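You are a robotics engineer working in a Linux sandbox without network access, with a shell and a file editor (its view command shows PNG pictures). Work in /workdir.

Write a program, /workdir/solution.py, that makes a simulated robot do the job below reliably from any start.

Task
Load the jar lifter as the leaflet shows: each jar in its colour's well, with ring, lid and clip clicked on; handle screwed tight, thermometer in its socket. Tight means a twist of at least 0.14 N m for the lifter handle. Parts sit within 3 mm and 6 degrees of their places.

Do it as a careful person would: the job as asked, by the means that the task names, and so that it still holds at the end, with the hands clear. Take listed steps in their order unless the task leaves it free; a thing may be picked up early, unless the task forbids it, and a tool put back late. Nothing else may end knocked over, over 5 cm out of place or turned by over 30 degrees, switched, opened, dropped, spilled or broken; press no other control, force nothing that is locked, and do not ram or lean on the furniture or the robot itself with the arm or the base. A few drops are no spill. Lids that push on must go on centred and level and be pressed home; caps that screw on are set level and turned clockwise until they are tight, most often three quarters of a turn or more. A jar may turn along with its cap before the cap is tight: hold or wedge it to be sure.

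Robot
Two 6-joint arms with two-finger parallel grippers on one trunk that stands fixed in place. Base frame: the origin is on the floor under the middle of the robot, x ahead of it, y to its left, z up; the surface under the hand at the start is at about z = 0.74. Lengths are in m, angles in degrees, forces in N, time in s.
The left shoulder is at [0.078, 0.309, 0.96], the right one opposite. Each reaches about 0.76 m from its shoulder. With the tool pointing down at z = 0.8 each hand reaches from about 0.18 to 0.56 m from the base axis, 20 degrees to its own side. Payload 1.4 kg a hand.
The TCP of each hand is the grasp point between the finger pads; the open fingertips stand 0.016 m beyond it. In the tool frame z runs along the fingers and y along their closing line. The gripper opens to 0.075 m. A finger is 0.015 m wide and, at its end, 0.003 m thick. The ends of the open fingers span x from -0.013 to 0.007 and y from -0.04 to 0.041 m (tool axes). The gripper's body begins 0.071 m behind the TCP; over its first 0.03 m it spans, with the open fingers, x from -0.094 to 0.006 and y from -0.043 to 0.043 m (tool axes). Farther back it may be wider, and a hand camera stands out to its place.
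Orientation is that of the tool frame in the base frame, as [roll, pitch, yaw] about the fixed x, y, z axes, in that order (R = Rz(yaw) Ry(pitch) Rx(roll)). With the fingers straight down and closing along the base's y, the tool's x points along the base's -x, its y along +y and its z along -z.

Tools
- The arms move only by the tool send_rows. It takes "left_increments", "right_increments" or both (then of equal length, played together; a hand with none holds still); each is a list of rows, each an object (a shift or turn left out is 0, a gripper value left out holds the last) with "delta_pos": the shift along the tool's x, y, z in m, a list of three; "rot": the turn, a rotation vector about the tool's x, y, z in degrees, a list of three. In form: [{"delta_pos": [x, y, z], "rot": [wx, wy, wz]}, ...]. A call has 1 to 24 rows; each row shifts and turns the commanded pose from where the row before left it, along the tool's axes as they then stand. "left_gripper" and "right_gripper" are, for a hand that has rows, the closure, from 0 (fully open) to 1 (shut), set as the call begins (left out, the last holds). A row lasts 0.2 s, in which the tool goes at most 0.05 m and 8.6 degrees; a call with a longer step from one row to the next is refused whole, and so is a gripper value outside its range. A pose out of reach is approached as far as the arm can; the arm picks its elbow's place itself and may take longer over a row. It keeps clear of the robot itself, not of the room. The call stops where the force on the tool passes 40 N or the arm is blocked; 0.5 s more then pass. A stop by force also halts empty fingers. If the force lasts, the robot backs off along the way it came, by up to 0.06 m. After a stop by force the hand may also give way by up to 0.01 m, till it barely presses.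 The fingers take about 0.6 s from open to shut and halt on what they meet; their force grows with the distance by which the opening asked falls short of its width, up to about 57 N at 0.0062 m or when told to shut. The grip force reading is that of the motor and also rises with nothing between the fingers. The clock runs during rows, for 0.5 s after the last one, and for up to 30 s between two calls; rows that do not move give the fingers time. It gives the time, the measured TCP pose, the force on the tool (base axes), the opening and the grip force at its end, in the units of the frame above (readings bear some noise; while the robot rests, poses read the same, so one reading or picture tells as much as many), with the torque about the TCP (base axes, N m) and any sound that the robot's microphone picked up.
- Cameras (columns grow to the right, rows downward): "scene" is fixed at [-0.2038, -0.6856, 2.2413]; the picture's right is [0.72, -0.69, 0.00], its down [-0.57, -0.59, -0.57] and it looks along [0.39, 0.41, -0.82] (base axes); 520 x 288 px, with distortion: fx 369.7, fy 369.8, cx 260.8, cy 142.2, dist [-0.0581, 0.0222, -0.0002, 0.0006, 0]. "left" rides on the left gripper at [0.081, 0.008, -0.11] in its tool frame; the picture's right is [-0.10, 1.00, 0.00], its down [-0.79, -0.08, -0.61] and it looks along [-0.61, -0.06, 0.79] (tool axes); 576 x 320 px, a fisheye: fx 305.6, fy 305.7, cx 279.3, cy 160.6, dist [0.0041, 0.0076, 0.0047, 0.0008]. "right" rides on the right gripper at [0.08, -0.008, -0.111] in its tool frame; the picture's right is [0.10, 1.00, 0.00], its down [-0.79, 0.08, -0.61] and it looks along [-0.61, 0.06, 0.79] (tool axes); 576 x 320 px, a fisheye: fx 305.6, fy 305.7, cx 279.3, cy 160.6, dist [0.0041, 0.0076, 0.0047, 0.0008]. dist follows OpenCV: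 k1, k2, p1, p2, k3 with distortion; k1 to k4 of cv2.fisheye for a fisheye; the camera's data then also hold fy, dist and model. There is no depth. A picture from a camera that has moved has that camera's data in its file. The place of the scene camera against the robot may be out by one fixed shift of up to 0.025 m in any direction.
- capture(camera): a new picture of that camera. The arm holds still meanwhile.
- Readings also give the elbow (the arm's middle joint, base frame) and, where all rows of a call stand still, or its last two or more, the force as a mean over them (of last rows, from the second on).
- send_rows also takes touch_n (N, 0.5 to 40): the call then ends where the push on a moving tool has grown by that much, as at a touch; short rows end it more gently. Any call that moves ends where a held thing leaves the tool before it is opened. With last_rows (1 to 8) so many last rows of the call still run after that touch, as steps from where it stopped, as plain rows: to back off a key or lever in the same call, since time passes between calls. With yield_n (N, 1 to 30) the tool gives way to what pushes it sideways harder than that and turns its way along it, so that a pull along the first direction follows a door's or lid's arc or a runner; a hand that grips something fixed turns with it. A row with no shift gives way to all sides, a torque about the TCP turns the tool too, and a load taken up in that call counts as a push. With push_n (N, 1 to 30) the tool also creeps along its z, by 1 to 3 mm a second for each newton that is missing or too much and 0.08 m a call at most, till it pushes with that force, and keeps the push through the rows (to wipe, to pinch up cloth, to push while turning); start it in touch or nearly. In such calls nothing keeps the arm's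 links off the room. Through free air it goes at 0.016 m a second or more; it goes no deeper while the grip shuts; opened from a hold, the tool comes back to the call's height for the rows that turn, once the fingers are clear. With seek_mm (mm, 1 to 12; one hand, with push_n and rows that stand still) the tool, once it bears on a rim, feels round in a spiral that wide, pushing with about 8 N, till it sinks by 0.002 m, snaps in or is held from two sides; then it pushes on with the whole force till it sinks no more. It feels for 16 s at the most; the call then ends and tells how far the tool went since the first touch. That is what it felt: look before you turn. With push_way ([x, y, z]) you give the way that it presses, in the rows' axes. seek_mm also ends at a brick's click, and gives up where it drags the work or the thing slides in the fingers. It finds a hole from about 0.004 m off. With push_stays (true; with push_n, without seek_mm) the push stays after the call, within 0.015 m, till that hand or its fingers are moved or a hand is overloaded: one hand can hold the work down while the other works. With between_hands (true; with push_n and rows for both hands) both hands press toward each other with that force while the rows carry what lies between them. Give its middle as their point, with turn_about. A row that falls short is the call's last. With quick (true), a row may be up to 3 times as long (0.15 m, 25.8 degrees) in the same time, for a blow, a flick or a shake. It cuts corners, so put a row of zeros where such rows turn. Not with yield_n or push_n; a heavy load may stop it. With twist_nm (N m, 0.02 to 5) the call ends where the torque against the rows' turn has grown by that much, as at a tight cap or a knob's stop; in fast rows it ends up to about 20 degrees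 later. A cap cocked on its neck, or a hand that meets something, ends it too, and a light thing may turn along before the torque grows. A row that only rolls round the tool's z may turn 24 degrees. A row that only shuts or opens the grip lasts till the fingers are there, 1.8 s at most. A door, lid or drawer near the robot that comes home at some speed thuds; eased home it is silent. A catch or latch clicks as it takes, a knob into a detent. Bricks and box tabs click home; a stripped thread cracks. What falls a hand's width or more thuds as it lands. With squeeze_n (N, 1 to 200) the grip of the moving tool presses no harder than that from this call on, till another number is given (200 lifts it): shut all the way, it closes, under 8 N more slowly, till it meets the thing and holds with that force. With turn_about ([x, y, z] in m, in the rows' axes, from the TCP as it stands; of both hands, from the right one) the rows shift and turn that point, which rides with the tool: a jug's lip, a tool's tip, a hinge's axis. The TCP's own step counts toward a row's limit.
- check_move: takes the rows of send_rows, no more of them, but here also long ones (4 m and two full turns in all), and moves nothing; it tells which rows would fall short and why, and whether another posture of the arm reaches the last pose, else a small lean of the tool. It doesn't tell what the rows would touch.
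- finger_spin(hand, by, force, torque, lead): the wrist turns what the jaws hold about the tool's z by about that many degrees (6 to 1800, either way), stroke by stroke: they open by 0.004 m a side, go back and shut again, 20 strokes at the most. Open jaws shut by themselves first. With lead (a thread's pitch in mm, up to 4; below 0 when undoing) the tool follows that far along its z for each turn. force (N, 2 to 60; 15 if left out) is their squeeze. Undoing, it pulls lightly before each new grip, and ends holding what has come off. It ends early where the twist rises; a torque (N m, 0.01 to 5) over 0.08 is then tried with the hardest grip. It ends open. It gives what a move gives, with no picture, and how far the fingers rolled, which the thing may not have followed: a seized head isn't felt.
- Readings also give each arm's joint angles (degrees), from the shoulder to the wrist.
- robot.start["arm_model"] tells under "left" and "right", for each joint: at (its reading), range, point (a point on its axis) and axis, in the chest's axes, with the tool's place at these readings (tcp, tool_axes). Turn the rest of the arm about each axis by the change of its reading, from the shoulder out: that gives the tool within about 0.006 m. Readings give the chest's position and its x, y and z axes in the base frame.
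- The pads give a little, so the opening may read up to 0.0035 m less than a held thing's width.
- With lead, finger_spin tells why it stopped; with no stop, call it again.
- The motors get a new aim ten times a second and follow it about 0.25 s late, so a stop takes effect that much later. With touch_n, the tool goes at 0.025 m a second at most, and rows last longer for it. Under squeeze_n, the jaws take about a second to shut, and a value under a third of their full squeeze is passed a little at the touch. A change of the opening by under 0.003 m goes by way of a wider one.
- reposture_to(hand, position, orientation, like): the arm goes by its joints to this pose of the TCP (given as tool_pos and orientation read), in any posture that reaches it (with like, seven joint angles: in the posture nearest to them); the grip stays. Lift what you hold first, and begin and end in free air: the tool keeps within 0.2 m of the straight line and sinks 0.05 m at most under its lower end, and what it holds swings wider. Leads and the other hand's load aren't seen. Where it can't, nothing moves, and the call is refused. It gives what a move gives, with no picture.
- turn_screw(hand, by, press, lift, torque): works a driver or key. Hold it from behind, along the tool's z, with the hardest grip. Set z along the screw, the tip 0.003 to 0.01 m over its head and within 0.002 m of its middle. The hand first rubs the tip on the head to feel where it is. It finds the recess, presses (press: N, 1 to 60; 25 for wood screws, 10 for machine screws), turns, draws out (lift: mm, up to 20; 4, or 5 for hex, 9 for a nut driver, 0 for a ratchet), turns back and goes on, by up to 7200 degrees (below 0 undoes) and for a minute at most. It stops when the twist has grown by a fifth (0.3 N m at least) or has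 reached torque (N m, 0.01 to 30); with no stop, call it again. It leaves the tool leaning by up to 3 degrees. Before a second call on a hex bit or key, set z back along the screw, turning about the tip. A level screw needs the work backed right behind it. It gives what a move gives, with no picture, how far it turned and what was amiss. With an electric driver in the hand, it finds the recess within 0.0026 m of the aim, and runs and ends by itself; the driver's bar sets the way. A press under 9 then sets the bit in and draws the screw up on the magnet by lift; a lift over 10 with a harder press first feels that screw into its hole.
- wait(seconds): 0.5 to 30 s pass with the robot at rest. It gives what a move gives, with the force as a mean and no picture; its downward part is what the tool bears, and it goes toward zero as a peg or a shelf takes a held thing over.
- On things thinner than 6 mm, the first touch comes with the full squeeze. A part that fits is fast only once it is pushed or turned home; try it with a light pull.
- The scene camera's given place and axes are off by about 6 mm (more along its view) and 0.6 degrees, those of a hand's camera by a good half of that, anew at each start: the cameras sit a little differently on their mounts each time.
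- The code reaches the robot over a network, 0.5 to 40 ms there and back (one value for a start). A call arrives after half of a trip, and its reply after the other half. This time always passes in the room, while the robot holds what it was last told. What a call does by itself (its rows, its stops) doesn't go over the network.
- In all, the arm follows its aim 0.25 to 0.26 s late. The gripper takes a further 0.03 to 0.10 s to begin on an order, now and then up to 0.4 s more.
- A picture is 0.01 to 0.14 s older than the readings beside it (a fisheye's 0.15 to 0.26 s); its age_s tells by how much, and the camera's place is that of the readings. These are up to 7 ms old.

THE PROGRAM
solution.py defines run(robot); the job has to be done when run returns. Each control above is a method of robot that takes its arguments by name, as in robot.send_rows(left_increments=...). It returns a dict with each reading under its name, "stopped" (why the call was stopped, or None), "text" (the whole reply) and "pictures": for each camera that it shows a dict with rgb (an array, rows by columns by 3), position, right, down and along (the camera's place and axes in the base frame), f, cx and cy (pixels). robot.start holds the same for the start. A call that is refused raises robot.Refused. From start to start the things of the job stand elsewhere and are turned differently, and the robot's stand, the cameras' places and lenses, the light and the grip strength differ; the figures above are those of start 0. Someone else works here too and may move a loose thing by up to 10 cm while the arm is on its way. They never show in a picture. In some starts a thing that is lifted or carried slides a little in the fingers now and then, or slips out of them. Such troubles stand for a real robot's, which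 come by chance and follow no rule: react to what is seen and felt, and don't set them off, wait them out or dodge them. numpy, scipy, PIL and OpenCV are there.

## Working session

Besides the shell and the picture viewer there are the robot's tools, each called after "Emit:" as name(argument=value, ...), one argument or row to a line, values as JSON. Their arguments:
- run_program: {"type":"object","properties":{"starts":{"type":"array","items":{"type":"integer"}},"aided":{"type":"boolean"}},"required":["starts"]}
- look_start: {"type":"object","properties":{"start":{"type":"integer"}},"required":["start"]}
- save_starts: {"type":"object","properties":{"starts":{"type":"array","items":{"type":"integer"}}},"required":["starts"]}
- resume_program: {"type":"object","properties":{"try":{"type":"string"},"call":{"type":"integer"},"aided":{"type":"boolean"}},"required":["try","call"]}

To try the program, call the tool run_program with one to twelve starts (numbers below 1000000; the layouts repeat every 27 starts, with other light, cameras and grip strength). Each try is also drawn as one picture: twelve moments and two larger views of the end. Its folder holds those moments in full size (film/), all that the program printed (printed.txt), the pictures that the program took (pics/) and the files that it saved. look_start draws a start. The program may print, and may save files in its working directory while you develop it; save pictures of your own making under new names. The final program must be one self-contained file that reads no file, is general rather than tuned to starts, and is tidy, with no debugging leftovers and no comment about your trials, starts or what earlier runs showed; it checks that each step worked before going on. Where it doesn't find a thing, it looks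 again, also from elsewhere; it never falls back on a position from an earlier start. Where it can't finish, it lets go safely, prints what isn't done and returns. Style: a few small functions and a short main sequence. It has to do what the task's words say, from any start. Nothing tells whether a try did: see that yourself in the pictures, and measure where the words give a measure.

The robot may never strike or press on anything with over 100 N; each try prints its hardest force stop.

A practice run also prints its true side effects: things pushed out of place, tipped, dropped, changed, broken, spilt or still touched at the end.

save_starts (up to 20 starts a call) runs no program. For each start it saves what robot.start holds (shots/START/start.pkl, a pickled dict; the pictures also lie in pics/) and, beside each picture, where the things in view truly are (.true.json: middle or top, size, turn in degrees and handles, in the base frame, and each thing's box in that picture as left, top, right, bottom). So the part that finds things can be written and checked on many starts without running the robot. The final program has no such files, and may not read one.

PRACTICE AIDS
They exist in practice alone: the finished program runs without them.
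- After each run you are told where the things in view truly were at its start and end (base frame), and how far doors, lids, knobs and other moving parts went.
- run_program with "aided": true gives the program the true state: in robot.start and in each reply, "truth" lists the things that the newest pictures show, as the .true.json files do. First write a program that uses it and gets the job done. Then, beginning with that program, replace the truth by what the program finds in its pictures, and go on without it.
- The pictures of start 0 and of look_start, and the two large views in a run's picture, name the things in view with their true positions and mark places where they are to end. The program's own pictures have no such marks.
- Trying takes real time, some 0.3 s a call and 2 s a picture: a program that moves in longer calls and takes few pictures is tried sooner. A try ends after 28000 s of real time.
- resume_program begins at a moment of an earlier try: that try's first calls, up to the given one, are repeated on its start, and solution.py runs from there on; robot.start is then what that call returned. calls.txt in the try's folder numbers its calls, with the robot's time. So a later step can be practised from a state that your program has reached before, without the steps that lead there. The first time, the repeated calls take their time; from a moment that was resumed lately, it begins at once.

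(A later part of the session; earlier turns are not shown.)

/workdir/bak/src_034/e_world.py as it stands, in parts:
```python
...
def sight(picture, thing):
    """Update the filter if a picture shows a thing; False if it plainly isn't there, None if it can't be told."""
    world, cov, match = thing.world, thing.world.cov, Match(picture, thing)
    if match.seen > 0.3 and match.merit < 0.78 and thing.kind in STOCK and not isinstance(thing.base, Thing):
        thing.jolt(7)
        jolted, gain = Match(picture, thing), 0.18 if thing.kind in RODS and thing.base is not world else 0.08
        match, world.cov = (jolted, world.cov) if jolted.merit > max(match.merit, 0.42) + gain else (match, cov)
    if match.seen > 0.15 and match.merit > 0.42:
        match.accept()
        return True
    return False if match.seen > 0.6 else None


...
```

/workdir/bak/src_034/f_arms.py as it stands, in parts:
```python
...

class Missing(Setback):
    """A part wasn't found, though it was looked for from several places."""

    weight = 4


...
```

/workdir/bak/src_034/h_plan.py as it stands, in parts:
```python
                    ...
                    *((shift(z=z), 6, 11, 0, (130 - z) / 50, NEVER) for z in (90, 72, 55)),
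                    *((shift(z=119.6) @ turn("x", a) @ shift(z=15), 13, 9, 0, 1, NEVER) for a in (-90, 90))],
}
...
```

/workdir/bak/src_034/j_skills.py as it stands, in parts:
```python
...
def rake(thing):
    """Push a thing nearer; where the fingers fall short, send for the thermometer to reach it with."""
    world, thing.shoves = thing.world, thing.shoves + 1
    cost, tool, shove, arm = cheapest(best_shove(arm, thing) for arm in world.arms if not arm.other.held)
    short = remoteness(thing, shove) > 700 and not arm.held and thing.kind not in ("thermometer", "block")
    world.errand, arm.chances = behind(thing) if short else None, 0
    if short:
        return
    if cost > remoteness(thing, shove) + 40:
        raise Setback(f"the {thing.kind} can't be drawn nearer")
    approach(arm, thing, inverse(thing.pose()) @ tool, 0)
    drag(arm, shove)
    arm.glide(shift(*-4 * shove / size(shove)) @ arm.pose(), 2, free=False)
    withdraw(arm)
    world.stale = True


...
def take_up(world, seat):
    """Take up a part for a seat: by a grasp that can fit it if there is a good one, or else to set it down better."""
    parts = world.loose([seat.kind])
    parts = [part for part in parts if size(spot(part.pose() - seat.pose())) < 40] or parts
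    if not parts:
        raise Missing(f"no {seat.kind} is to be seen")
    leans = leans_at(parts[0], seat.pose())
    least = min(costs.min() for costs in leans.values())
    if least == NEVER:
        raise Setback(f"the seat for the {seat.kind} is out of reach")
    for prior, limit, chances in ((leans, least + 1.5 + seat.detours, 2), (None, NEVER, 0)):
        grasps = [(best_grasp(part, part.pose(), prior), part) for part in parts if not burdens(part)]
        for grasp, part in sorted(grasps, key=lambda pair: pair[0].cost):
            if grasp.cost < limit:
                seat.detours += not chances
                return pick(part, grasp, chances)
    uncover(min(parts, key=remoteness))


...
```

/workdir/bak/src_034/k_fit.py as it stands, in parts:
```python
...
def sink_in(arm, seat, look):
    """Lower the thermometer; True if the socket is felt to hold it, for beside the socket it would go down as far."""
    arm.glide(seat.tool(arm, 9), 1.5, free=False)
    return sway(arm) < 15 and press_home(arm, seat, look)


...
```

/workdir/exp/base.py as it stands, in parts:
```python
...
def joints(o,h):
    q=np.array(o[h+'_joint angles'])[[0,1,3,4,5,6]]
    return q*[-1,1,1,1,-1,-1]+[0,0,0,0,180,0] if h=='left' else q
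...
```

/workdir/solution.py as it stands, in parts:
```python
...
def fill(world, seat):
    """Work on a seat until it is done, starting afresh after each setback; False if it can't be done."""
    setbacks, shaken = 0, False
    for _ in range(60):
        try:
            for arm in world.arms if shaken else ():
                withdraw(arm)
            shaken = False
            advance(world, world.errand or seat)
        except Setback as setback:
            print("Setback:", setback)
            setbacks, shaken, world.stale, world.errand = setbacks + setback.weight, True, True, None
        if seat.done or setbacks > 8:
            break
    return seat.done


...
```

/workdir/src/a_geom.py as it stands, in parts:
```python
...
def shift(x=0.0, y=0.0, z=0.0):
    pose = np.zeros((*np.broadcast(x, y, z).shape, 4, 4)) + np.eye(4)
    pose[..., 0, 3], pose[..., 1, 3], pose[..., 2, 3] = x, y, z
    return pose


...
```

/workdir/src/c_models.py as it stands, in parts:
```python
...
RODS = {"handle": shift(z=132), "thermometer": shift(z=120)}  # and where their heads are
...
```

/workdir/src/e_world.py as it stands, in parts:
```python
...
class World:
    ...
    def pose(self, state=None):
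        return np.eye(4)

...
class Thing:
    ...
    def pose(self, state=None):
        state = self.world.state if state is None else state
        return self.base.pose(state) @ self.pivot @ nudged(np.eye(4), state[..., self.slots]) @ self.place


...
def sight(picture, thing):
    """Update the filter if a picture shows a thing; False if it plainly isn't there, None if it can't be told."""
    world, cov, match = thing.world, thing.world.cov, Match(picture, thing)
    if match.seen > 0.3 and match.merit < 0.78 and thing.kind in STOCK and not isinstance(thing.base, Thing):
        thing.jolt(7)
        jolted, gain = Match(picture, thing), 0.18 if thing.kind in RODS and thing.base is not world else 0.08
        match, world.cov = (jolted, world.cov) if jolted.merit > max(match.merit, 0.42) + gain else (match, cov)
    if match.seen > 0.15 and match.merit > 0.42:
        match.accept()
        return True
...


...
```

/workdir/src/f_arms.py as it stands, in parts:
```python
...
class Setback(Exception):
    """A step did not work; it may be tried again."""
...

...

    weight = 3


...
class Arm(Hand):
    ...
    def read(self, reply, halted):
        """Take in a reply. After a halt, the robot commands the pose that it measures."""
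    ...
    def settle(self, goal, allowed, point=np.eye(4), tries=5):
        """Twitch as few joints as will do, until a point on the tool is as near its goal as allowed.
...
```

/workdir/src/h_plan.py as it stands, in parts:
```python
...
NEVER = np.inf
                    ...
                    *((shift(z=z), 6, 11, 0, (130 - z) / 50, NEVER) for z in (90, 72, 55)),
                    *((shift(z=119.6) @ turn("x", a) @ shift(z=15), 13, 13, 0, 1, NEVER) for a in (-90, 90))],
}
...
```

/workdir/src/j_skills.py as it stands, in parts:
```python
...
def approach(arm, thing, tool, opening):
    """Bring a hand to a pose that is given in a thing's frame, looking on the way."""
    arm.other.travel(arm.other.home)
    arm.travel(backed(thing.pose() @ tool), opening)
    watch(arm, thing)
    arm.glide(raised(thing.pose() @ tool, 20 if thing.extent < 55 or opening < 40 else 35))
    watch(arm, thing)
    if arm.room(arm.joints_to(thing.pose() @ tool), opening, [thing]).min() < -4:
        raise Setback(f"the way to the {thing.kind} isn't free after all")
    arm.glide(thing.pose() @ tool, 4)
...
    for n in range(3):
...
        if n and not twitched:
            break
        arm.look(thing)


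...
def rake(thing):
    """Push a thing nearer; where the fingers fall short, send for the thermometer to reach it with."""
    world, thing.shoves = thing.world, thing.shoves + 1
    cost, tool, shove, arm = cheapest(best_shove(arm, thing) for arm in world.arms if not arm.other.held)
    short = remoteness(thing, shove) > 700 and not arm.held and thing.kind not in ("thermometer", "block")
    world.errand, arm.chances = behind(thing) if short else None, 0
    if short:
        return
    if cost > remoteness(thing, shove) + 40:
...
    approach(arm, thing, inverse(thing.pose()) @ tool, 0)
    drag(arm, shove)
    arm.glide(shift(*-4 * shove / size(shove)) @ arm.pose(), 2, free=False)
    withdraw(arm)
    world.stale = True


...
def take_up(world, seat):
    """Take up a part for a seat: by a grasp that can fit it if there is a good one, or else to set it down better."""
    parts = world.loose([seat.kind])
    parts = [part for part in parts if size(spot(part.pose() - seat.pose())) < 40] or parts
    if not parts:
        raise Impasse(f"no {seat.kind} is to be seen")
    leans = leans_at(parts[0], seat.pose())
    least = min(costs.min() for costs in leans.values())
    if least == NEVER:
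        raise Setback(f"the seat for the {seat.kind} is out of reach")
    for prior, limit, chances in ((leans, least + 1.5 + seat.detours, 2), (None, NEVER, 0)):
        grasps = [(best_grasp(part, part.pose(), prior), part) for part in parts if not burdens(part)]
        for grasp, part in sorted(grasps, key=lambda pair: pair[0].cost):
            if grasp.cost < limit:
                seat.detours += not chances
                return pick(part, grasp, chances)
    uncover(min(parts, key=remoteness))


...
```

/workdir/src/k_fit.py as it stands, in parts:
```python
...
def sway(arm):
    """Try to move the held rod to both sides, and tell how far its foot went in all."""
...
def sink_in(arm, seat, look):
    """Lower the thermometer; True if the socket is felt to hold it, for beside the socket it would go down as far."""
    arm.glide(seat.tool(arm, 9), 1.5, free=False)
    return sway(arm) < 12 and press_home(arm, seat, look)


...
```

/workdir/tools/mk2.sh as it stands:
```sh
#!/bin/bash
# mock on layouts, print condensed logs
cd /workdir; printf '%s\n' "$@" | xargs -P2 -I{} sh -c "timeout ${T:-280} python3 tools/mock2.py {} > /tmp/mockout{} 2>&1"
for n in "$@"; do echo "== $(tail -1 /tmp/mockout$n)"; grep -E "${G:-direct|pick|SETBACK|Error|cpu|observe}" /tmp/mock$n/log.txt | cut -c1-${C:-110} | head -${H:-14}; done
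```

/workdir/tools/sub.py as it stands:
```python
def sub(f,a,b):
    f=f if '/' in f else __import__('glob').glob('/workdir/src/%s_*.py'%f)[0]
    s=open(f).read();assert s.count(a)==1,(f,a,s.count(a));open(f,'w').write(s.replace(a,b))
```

```bash
cd /workdir; grep -h "AT \[" runs/03[0-4]_start*/log.txt | python3 -c "
import sys,re,numpy as np
R=[]
for l in sys.stdin:
    m=re.findall(r'\[([^\]]*)\]',l)
    e=np.array(m[1].split(),float);q=np.array(m[2].split(),float)
    R.append(np.r_[q[2],e])
R=np.array(R)
for a,b in ((-70,-50),(-50,-45),(-45,-40),(-40,-30),(-30,-15),(-15,0),(0,90)):
    s=R[(R[:,0]>=a)&(R[:,0]<b)]
    if len(s): print(a,b,len(s),np.sqrt((s[:,1:]**2).mean(0)).round(1),abs(s[:,1:]).max(0))
"; grep -l "AT .* q \[[-0-9]* [-0-9]* -[45][0-9] " runs/03[0-4]_start*/log.txt | while read f; do echo $f; grep -B8 "AT .* q \[[-0-9]* [-0-9]* -[45][0-9] " $f | grep -E "AT|pick|rake" | cut -c1-170; done
```

```text
-70 -50 17 [1.6 1.2 3.9 0.7 2.6 4.4] [ 4.2  2.4 12.   2.   8.7 11.8]
-50 -45 15 [0.8 1.2 1.  1.  1.7 0.9] [1.3 3.3 2.1 2.6 4.5 1.3]
-45 -40 37 [0.9 1.3 0.9 1.1 0.9 1. ] [2.4 3.6 2.3 2.5 3.  2.4]
-40 -30 123 [1.  1.  1.  0.8 0.5 0.9] [3.3 2.9 5.3 3.1 1.7 2.9]
-30 -15 146 [0.9 0.9 0.9 0.8 0.7 0.8] [4.9 3.  4.4 2.7 4.8 2.4]
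-15 0 124 [0.8 0.7 0.9 0.6 0.5 0.8] [3.3 2.9 7.5 2.  2.4 1.8]
0 90 428 [0.7 0.7 1.1 0.5 0.5 0.8] [ 5.5  4.7 12.4  2.4  3.9  3.1]
runs/030_start101/log.txt
[304] AT [-1.1 -0.4 -0.4 -1.6 -2.0 -0.4] q [21 70 -41 -63 5 91] cant32 droop [1.4 -1.2 8.9 0.3 -0.7 -0.1]
[478] AT [-0.9 0.0 0.1 0.2 0.5 -1.6] q [-6 69 -40 -41 8 -97] cant11 droop [-0.7 -0.9 0.5 0.3 -0.3 -0.0]
runs/030_start86/log.txt
[203] AT [-0.5 0.7 -0.0 -0.4 0.1 0.4] q [18 81 -45 -99 13 -41] cant44 droop [-1.5 -1.2 -1.1 -0.1 0.0 0.2]
[260] AT [-0.1 -1.1 -0.4 -0.7 0.4 -2.2] q [16 79 -42 -100 -1 -42] cant40 droop [-0.7 -1.8 -2.9 -0.3 0.1 -0.1]
[321] AT [-0.5 -2.3 -1.4 0.8 1.4 -0.7] q [15 81 -43 -100 9 -51] cant50 droop [1.2 -0.2 0.3 -0.2 -0.3 -0.2]
[400] > rake block
[420] AT [-0.5 -2.4 0.4 -1.3 0.2 -0.3] q [1 83 -45 -101 3 -83] cant64 droop [-0.6 -0.0 -2.2 -0.2 -0.0 -0.0]
[483] AT [-1.9 -2.4 -1.9 -1.7 0.4 -1.5] q [21 75 -40 -84 -10 -85] cant50 droop [-1.5 2.6 -3.3 -0.2 0.1 0.3]
[522] > pick handle <L w32 lean-49 c2.8> 0
[535] AT [-0.7 -0.5 0.1 0.9 0.3 0.6] q [-25 74 -49 -65 -3 -27] cant12 droop [-0.4 2.2 -6.3 0.1 0.1 0.3]
runs/030_start88/log.txt
[1021] SETBACK rake the clip is not where it was
[1026] > rake clip0
[1034] AT [0.4 0.7 0.1 0.1 -0.2 0.0] q [25 67 -40 -47 0 69] cant17 droop [0.1 -0.3 -4.3 -0.2 0.1 0.0]
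runs/030_start92/log.txt
[1065] > pick clip0 <L w15 lean45 c1.7> 2
[1089] AT [-1.0 1.8 0.3 2.6 0.6 0.4] q [-13 73 -48 -61 -20 -24] cant2 droop [-1.7 4.1 -4.0 1.0 0.2 -0.1]
runs/030_start94/log.txt
[852] AT [-0.5 -1.0 -0.4 0.3 0.7 -1.2] q [-6 83 -49 -91 3 -93] cant53 droop [-4.1 1.7 -8.0 0.4 1.1 0.2]
[902] > pick lid2 <R w53 lean40 c1.4> 2
[923] AT [-0.5 -0.1 -0.3 1.7 0.2 1.4] q [-4 71 -41 -71 15 17] cant2 droop [-4.2 2.2 -7.8 0.0 1.1 0.3]
runs/030_start95/log.txt
[127] > pick handle <L w14 lean-49 c0.5> 0
[141] AT [0.4 -0.6 0.5 -0.6 0.4 -0.7] q [-24 73 -43 -73 -4 2] cant1 droop [-1.9 -1.5 -1.4 0.1 0.2 -0.6]
runs/030_start96/log.txt
[897] AT [1.0 -1.0 -1.6 -0.8 0.0 -1.1] q [13 78 -50 -80 9 45] cant28 droop [-1.5 -3.2 -11.5 -0.6 0.4 -0.5]
[947] > pick lid2 <R w53 lean40 c3.0> 0
[968] AT [-1.2 0.4 -1.0 -0.1 0.8 -1.3] q [21 79 -57 -63 -13 -19] cant0 droop [-0.7 -1.6 -14.6 -0.6 0.3 -0.2]
[1230] SETBACK pick the left arm stopped in row 22 (left hand): the force on the tool passed its limit at 40 N (the readings are from after the stop); the commanded pose 
[1239] > pick thermometer <L w38 lean-35 c1.1> 0
[1252] AT [-1.0 0.2 -0.4 0.3 0.3 -0.1] q [-26 77 -58 -44 -10 -10] cant1 droop [0.1 0.6 0.2 0.1 -0.0 -0.1]
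runs/030_start97/log.txt
[461] SEATED [gooseberry jar/lift] [0.0 -0.0 0.0 0.0 -0.0 -0.0]
[461] > pick plum jar <L w56 lean45 c1.3> 2
[472] AT [-0.1 0.3 -0.4 -0.4 -0.1 1.3] q [-4 67 -41 -68 22 26] cant0 droop [-1.8 -2.6 -0.5 0.1 -0.2 -0.2]
[752] AT [-0.5 -0.3 0.1 -0.6 0.7 0.6] q [36 37 48 -70 -37 62] cant1 droop [3.6 -3.8 0.6 -0.2 -0.7 0.3]
[755] > rake ring0
[781] AT [0.3 -0.9 -0.9 0.5 0.1 -0.2] q [-8 66 -41 -86 -10 -36] cant25 droop [3.4 -2.1 4.7 0.0 -1.2 0.1]
[849] > rake ring0
[861] AT [-0.6 -0.8 -0.3 0.5 -0.0 -0.7] q [-7 84 -51 -97 12 78] cant55 droop [2.6 -0.8 -1.5 -0.7 -0.1 0.1]
[908] AT [0.1 0.6 0.1 -0.5 -0.3 -0.1] q [-48 47 16 -39 18 -30] cant0 droop [4.1 -1.9 -1.0 -0.1 -0.5 0.1]
[911] > rake ring0
[933] AT [0.2 -1.7 1.7 0.9 3.9 -0.2] q [-7 71 -50 -85 -13 -33] cant22 droop [5.8 0.5 2.0 -0.6 -1.1 -0.0]
[1033] > rake ring0
[1056] AT [-4.2 -0.6 -1.3 -2.0 -3.4 -11.8] q [-10 92 -57 -107 23 75] cant59 droop [1.9 -5.9 5.2 -1.1 -1.8 -1.1]
[1126] AT [1.6 -1.1 0.3 -1.0 0.0 -1.8] q [2 44 17 -40 -10 20] cant1 droop [2.5 -2.8 -6.4 -0.8 -1.3 -0.2]
[1129] > rake ring0
[1151] AT [2.4 0.5 0.4 1.0 0.4 -0.9] q [-2 72 -41 -105 5 30] cant27 droop [1.2 -1.4 8.2 -0.0 -1.6 0.2]
[1231] AT [-0.2 -0.6 -0.0 0.9 1.0 -1.0] q [-40 49 8 -35 11 -17] cant3 droop [2.6 -2.3 -3.9 -0.5 -1.4 -0.2]
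[1234] > rake ring0
[1256] AT [2.6 -1.3 0.8 -0.0 0.6 0.0] q [-7 71 -40 -107 -11 -29] cant24 droop [3.8 -2.2 15.0 -0.8 -3.0 -0.4]
[1343] AT [0.3 -0.6 0.5 0.2 -0.6 0.3] q [-13 39 27 -46 11 -22] cant1 droop [3.2 -0.4 -5.5 -0.3 -1.4 0.1]
[1346] > rake ring0
[1369] AT [1.8 -1.8 -0.4 0.3 -0.2 -1.2] q [-4 71 -40 -104 13 33] cant26 droop [3.9 -1.7 13.7 -0.5 -2.4 0.0]
[1481] AT [0.2 -0.7 -0.2 0.1 -0.1 0.7] q [-1 52 -2 -54 -26 90] cant0 droop [2.4 -3.7 -1.5 -0.1 -0.9 -0.3]
[1484] > rake ring0
[1507] AT [1.8 -0.6 0.5 0.1 3.0 0.5] q [-7 72 -44 -100 -13 -34] cant27 droop [4.1 -3.8 9.5 -0.5 -2.2 -0.3]
[1616] AT [-0.7 0.2 0.3 -0.2 0.7 0.0] q [23 50 5 -32 8 -14] cant0 droop [4.3 -1.3 -6.7 -0.1 -1.1 -0.4]
[1619] > rake ring0
[1642] AT [0.7 -3.3 2.1 0.1 4.5 1.0] q [-5 74 -50 -95 16 34] cant25 droop [2.8 -5.6 5.3 -0.5 -1.9 -0.4]
[1722] AT [0.2 -0.1 0.2 0.3 0.6 -1.3] q [-42 47 12 -38 11 -23] cant0 droop [4.3 -1.6 -4.3 -0.3 -1.2 -0.0]
[1725] > rake ring0
[1747] AT [1.5 -0.8 1.0 -0.2 1.1 -0.1] q [-6 71 -41 -105 -13 -33] cant27 droop [2.6 -3.1 7.4 -0.7 -1.9 -0.4]
runs/030_start98/log.txt
[756] > pick thermometer <R w6 lean-56 c1.4> 0
[778] AT [1.5 0.1 -1.4 1.0 2.3 -0.1] q [10 68 -41 -54 -10 -36] cant6 droop [-1.7 -2.0 -6.0 0.6 0.5 0.1]
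[804] AT [0.6 0.7 0.2 -0.0 -0.4 0.7] q [-30 34 46 -64 28 -61] cant0 droop [-0.1 -2.8 -1.9 0.7 0.1 0.1]
[807] > rake lid2
[821] AT [-0.3 -0.3 -0.3 0.0 0.8 -0.2] q [-1 71 -41 -98 14 29] cant24 droop [1.4 -2.5 -0.7 0.6 -0.6 -0.0]
[878] > pick lid2 <R w53 lean40 c2.1> 0
[899] AT [-1.1 0.9 0.8 -0.4 0.7 -0.4] q [-3 74 -46 -70 0 -2] cant0 droop [-0.9 -1.8 -7.8 0.5 0.2 0.2]
runs/030_start99/log.txt
[82] AT [0.3 -0.7 -0.4 -1.5 -0.4 1.6] q [16 72 -40 -76 -7 -99] cant42 droop [-0.0 0.1 -3.7 0.1 0.4 0.2]
[149] AT [0.6 -0.7 -0.4 -0.0 -0.7 0.8] q [19 83 -53 -92 -7 -46] cant36 droop [0.4 1.4 -1.6 -0.0 0.3 0.1]
[192] > pick handle <L w14 lean119 c3.4> 0
[208] AT [0.5 -0.0 -0.2 0.0 0.2 0.5] q [-22 77 -55 -50 -6 -9] cant0 droop [0.4 -3.0 -1.3 -0.1 -0.1 -0.1]
[920] > pick lid2 <R w53 lean45 c2.1> 0
[941] AT [2.0 -2.4 -0.7 0.1 -0.2 -0.8] q [4 78 -51 -74 0 1] cant0 droop [1.3 -2.5 -2.4 0.3 0.4 -0.1]
runs/031_start106/log.txt
[673] > pick gooseberry jar <L w56 lean45 c1.0> 2
[681] AT [0.8 0.3 0.3 0.2 0.1 -0.1] q [-4 69 -43 -73 0 -1] cant0 droop [0.6 1.3 6.9 0.3 -0.6 0.2]
runs/031_start109/log.txt
[388] AT [0.1 -1.6 2.3 -2.5 0.8 -1.2] q [-15 71 -44 -53 -7 -97] cant24 droop [-0.7 -0.1 -2.9 0.1 0.2 0.0]
runs/031_start114/log.txt
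[335] AT [-0.4 -0.4 0.2 0.9 0.4 -1.7] q [28 71 -40 -60 4 112] cant28 droop [-1.3 -0.7 -2.2 -0.1 -0.0 -0.3]
runs/031_start116/log.txt
[379] AT [0.3 1.0 0.7 2.2 0.8 -0.7] q [18 69 -42 -56 6 62] cant20 droop [0.3 1.3 -1.0 -0.1 0.2 0.1]
[661] AT [0.7 -0.7 -0.6 -0.8 0.0 -1.1] q [16 68 -41 -53 7 47] cant14 droop [-1.0 2.1 -1.4 0.3 0.6 0.1]
runs/031_start118/log.txt
[192] > pick clip2 <L w63 lean-70 c3.8> 0
[207] AT [-1.4 -0.5 0.5 -0.7 0.1 -0.3] q [25 69 -44 -44 8 19] cant0 droop [-0.7 -0.7 -2.0 -0.1 0.0 -0.1]
runs/032_start132/log.txt
[138] AT [-0.0 -1.1 0.2 -0.1 -0.2 0.8] q [-1 73 -46 -59 6 77] cant30 droop [-0.5 1.3 0.6 -0.2 -0.1 0.1]
runs/032_start133/log.txt
[474] SEATED [apricot jar/lift] [0.0 0.0 -0.0 -0.0 -0.0 -0.0]
[474] > pick gooseberry jar <L w56 lean45 c1.2> 0
[484] AT [-0.6 -0.8 -0.5 -0.2 -0.3 -0.6] q [-5 68 -41 -75 3 4] cant0 droop [0.4 -0.3 1.4 0.4 -0.2 -0.3]
runs/032_start134/log.txt
[455] > pick apricot jar <L w56 lean-10 c1.7> 2
[467] AT [-0.7 -0.2 0.2 -0.2 1.1 1.1] q [35 63 -40 -26 -9 110] cant1 droop [2.4 0.8 2.8 0.4 0.1 0.1]
[492] > pick plum jar <L w56 lean40 c1.0> 2
[513] AT [-0.9 -1.1 -0.9 0.2 0.8 -0.2] q [-27 66 -40 -66 1 2] cant0 droop [0.2 0.5 -3.6 0.4 0.3 -0.1]
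runs/032_start136/log.txt
[233] AT [-1.2 0.1 0.0 -0.1 0.1 -0.5] q [-15 71 -43 -54 -4 -96] cant24 droop [-0.2 0.5 0.4 0.1 -0.3 0.1]
runs/032_start137/log.txt
[148] AT [-0.8 1.7 -1.2 0.2 0.5 -2.0] q [7 70 -42 -55 -6 -97] cant32 droop [-0.1 2.8 1.2 0.0 -0.1 0.2]
[211] AT [-0.8 3.6 0.1 -2.3 0.6 -2.4] q [2 75 -45 -60 -10 -99] cant35 droop [-1.4 1.7 -2.2 -0.2 0.2 -0.0]
runs/032_start138/log.txt
[210] > pick handle <R w14 lean133 c2.2> 0
[231] AT [-0.7 -0.3 -0.9 -2.0 1.7 -1.3] q [-1 74 -47 -60 29 44] cant6 droop [-1.5 -2.6 -3.8 -0.1 0.3 -0.1]
runs/032_start141/log.txt
[209] > pick handle <R w14 lean-70 c2.7> 0
[216] AT [0.6 0.9 -0.2 -0.2 -0.0 0.2] q [8 74 -50 -49 13 87] cant24 droop [2.1 0.9 3.9 0.3 -0.7 0.3]
runs/032_start143/log.txt
[148] AT [0.2 2.5 0.2 1.2 0.4 0.1] q [-16 74 -44 -61 -36 -72] cant24 droop [-0.8 -0.7 -0.2 -0.2 0.2 -0.1]
runs/032_start145/log.txt
[134] AT [-0.4 0.8 -1.6 0.4 -0.3 -0.2] q [5 71 -43 -57 -2 -99] cant24 droop [-0.5 1.9 -0.1 0.1 0.3 0.3]
runs/033_start132/log.txt
[215] AT [-1.3 -0.0 0.0 -0.5 -0.2 -1.3] q [-1 73 -46 -60 4 75] cant30 droop [1.3 1.0 1.6 -0.0 -0.2 -0.0]
runs/033_start133/log.txt
[522] > pick gooseberry jar <L w56 lean45 c1.3> 0
[543] AT [1.3 -1.2 -1.1 -0.7 -0.8 1.0] q [-4 68 -41 -76 0 1] cant1 droop [4.4 1.1 9.0 0.2 -0.6 -0.0]
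[840] > pick lid2 <R w53 lean35 c1.1> 0
[854] AT [-0.5 -0.1 -0.6 -0.1 0.3 0.7] q [25 70 -41 -69 -1 -2] cant0 droop [-6.1 -0.4 -1.8 -0.1 -0.3 0.2]
[1172] AT [-0.0 -1.9 0.4 -2.4 -0.2 -1.3] q [8 69 -41 -66 -13 -98] cant34 droop [-7.0 2.0 -1.7 -0.2 -0.3 0.1]
runs/033_start135/log.txt
[767] AT [-1.8 -2.1 -2.9 -0.5 0.9 -0.5] q [5 83 -58 -70 -5 -65] cant37 droop [0.3 -3.8 4.2 -0.2 -0.3 -0.4]
runs/033_start137/log.txt
[154] AT [-1.0 1.8 0.4 1.0 0.6 0.5] q [13 70 -42 -56 4 77] cant32 droop [-0.9 0.2 -1.8 -0.2 0.0 -0.0]
[213] AT [-0.2 2.7 -0.0 -0.6 0.5 -0.9] q [1 75 -45 -60 -7 -98] cant36 droop [-2.4 2.3 -3.8 -0.1 0.1 0.1]
[847] > pick lid1 <R w53 lean25 c1.6> 2
[869] AT [0.8 2.0 -0.6 0.3 -0.3 0.4] q [-6 69 -42 -48 -1 -4] cant0 droop [2.8 0.0 4.1 -0.3 -0.7 -0.1]
runs/033_start139/log.txt
[161] AT [1.4 0.2 3.0 -0.4 0.2 -0.1] q [-4 68 -40 -46 -26 -60] cant0 droop [0.7 -1.3 0.7 -0.1 -0.2 -0.0]
runs/033_start141/log.txt
[148] AT [-0.3 0.3 0.4 0.6 0.0 0.5] q [11 67 -41 -51 2 81] cant24 droop [0.3 -0.5 -0.7 0.1 -0.1 -0.2]
[212] AT [0.8 -0.1 -0.2 -0.4 -0.2 -0.3] q [8 73 -49 -50 13 86] cant24 droop [1.2 -1.4 4.7 -0.1 -0.3 -0.2]
runs/033_start144/log.txt
[1010] AT [-1.1 0.4 -1.4 2.2 0.5 1.2] q [9 68 -41 -55 5 -92] cant23 droop [0.2 -0.0 0.8 0.2 0.1 -0.2]
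[1054] > pick thermometer <R w6 lean-56 c6.3> 0
[1077] AT [-0.6 -2.0 -0.9 1.0 -3.8 10.6] q [18 89 -59 -94 -13 70] cant57 droop [-1.0 -1.9 -1.5 -0.3 0.9 -0.5]
runs/033_start147/log.txt
[673] > pick lid1 <R w53 lean45 c2.2> 0
[694] AT [0.1 0.0 -1.9 -0.4 -0.7 -1.0] q [3 75 -48 -70 -28 -32] cant0 droop [-0.9 -2.0 1.5 -0.1 -0.4 -0.3]
runs/033_start152/log.txt
[825] > rake block
[833] AT [-0.9 0.7 0.1 0.1 0.5 0.1] q [1 66 -40 -50 2 101] cant20 droop [-0.3 0.5 -3.2 -0.1 -0.1 -0.2]
[897] AT [0.7 0.4 7.9 0.2 -0.3 2.1] q [-1 86 -59 -83 4 72] cant50 droop [-2.3 -0.1 -10.8 -0.0 0.6 -0.1]
[930] > pick lid2 <R w53 lean45 c3.4> 0
[951] AT [-0.7 -1.0 -0.1 0.7 -0.6 0.9] q [-7 77 -51 -70 22 19] cant0 droop [1.4 -1.1 -3.5 -0.2 -0.2 -0.3]
runs/033_start154/log.txt
[192] AT [1.7 1.2 2.1 1.1 -2.4 1.6] q [7 71 -44 -57 -20 -89] cant26 droop [-16.0 -5.5 -16.0 -1.5 3.5 0.3]
runs/033_start156/log.txt
[794] AT [-0.1 0.2 -0.4 0.0 -0.5 0.3] q [-42 48 18 -34 20 -33] cant0 droop [0.2 2.6 0.2 0.2 -0.2 -0.2]
[797] > rake lid2
[814] AT [0.2 -0.5 -0.0 0.0 -0.7 -1.0] q [7 71 -40 -96 7 33] cant27 droop [4.2 1.4 4.8 0.1 -1.1 -0.1]
[877] > pick lid2 <R w53 lean45 c1.9> 0
[895] AT [-0.6 -0.9 0.0 1.1 0.3 -0.2] q [2 74 -43 -71 -6 -6] cant1 droop [0.4 2.7 -3.1 -0.0 -0.1 -0.1]
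runs/033_start157/log.txt
[958] > rake block
[968] AT [0.7 -0.3 0.7 -0.3 -0.0 -0.0] q [12 68 -41 -53 4 101] cant27 droop [4.6 -2.9 -6.7 0.3 -0.1 0.2]
[1012] > pick thermometer <R w6 lean-56 c5.1> 0
[1030] AT [-1.0 -0.5 -0.3 -0.9 0.5 0.6] q [4 80 -48 -79 17 86] cant47 droop [3.1 -3.4 -8.6 0.2 0.2 0.0]
runs/034_start133/log.txt
[245] > pick thermometer <R w13 lean35 c1.5> 0
[268] AT [3.0 0.7 0.3 0.1 -0.7 -1.0] q [1 78 -52 -86 -2 6] cant7 droop [0.5 -0.4 4.9 0.1 -0.2 -0.3]
[330] AT [-1.2 -0.7 0.4 0.3 0.3 0.1] q [13 69 -41 -70 3 77] cant35 droop [-0.8 1.7 -2.9 0.2 0.2 0.1]
runs/034_start144/log.txt
[225] > pick thermometer <R w6 lean-49 c8.2> 0
[244] AT [0.5 1.3 2.6 1.6 -1.0 5.6] q [17 87 -52 -103 -5 75] cant60 droop [-2.6 -5.3 -14.4 -0.5 1.9 -1.0]
runs/034_start146/log.txt
[271] AT [0.2 0.8 -0.0 0.3 -0.5 0.2] q [25 73 -40 -43 35 -106] cant1 droop [2.7 0.2 -0.1 -0.1 -0.2 -0.4]
runs/034_start157/log.txt
[238] AT [0.8 1.0 -0.6 -1.3 -0.4 -2.0] q [12 68 -40 -52 2 107] cant25 droop [1.6 1.1 -0.5 0.1 0.1 -0.0]
[282] > pick thermometer <R w6 lean-56 c5.0> 0
[299] AT [-0.3 0.7 0.2 0.2 0.7 1.1] q [4 81 -49 -79 17 85] cant47 droop [0.5 -0.4 -3.4 0.2 0.4 0.0]
```

```bash
cd /workdir; cp -r src bak/src_034; python3 - <<'E'
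exec(open('/workdir/tools/sub.py').read())
sub('k','sway(arm) < 15','sway(arm) < 12')
sub('e','return False if match.seen > 0.6 else None','return False if match.seen > (0.35 if match.edge < 0.2 else 0.6) else None')
sub('h','shift(z=15), 13, 9, 0, 1, NEVER','shift(z=15), 13, 13, 0, 1, NEVER')
sub('j','''    for n in range(3):
        twitched = arm.settle(thing.pose() @ tool, [1.3, 1.3, 0.8, 2, 2, 3], tries=4)
''','''    leeway = 2 if thing.kind in RODS and arm.joints[2] < -45 else 1  # a stretched arm's twitches would set it rolling
    for n in range(3):
        twitched = arm.settle(thing.pose() @ tool, leeway * np.array([1.3, 1.3, 0.8, 2, 2, 3]), tries=4)
''')
sub('f','''class Missing(Setback):
    """A part wasn't found, though it was looked for from several places."""

    weight = 4
''','''class Impasse(Setback):
    """A part can't be found or can't be reached; trying again seldom helps."""

    weight = 3
''')
sub('j','raise Missing(f"no','raise Impasse(f"no')
sub('j','''raise Setback(f"the {thing.kind} can't be drawn nearer")''','''raise Impasse(f"the {thing.kind} can't be drawn nearer")''')
E
grep -n Missing src/*.py; grep -h "can't be drawn" runs/03[0-4]_start*/log.txt | wc -l; grep -c "can't be drawn" runs/03[0-4]_start*/log.txt | grep -v ':0'; ./mk exp/none.py; time G='SETBACK|Error|cpu|haul|rake|File|thermometer <' H=8 tools/mk2.sh 25 5
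```

```text
29
runs/030_start104/log.txt:8
runs/031_start105/log.txt:1
runs/031_start116/log.txt:1
runs/032_start143/log.txt:1
runs/033_start133/log.txt:6
runs/033_start144/log.txt:7
runs/034_start133/log.txt:5
== mock 25 448 1035.100000000001
[0] > haul lifter [-118.6 6.5 0.0] ()
[386] > pick thermometer <R w13 lean42 c1.4> 0
[404] > pick thermometer <R w38 lean42 c1.6> 2
[448] cpu 91.83
== mock 5 504 1154.1000000000001
[0] > haul lifter [-59.4 -64.6 0.0] ()
[30] > rake handle
[30] > pick thermometer <R w38 lean-84 c0.2> 0
[48] > pick thermometer <R w38 lean42 c1.3> 2
[55] > rake handle
[460] > pick thermometer <R w38 lean49 c1.5> 2
[504] cpu 100.70
real	1m44.206s
user	3m7.660s
sys	0m5.284s
```

```bash
cd /workdir; python3 - <<'E'
exec(open('/workdir/tools/sub.py').read())
sub('l','setbacks > 8','setbacks > 9')
E
./mk exp/none.py; python3 -c "import ast;ast.parse(open('solution.py').read())"; cp -r src bak/src_035; df -h /workdir | tail -1
```

```text
/dev/vda        252G   22G   60G  27% /
```

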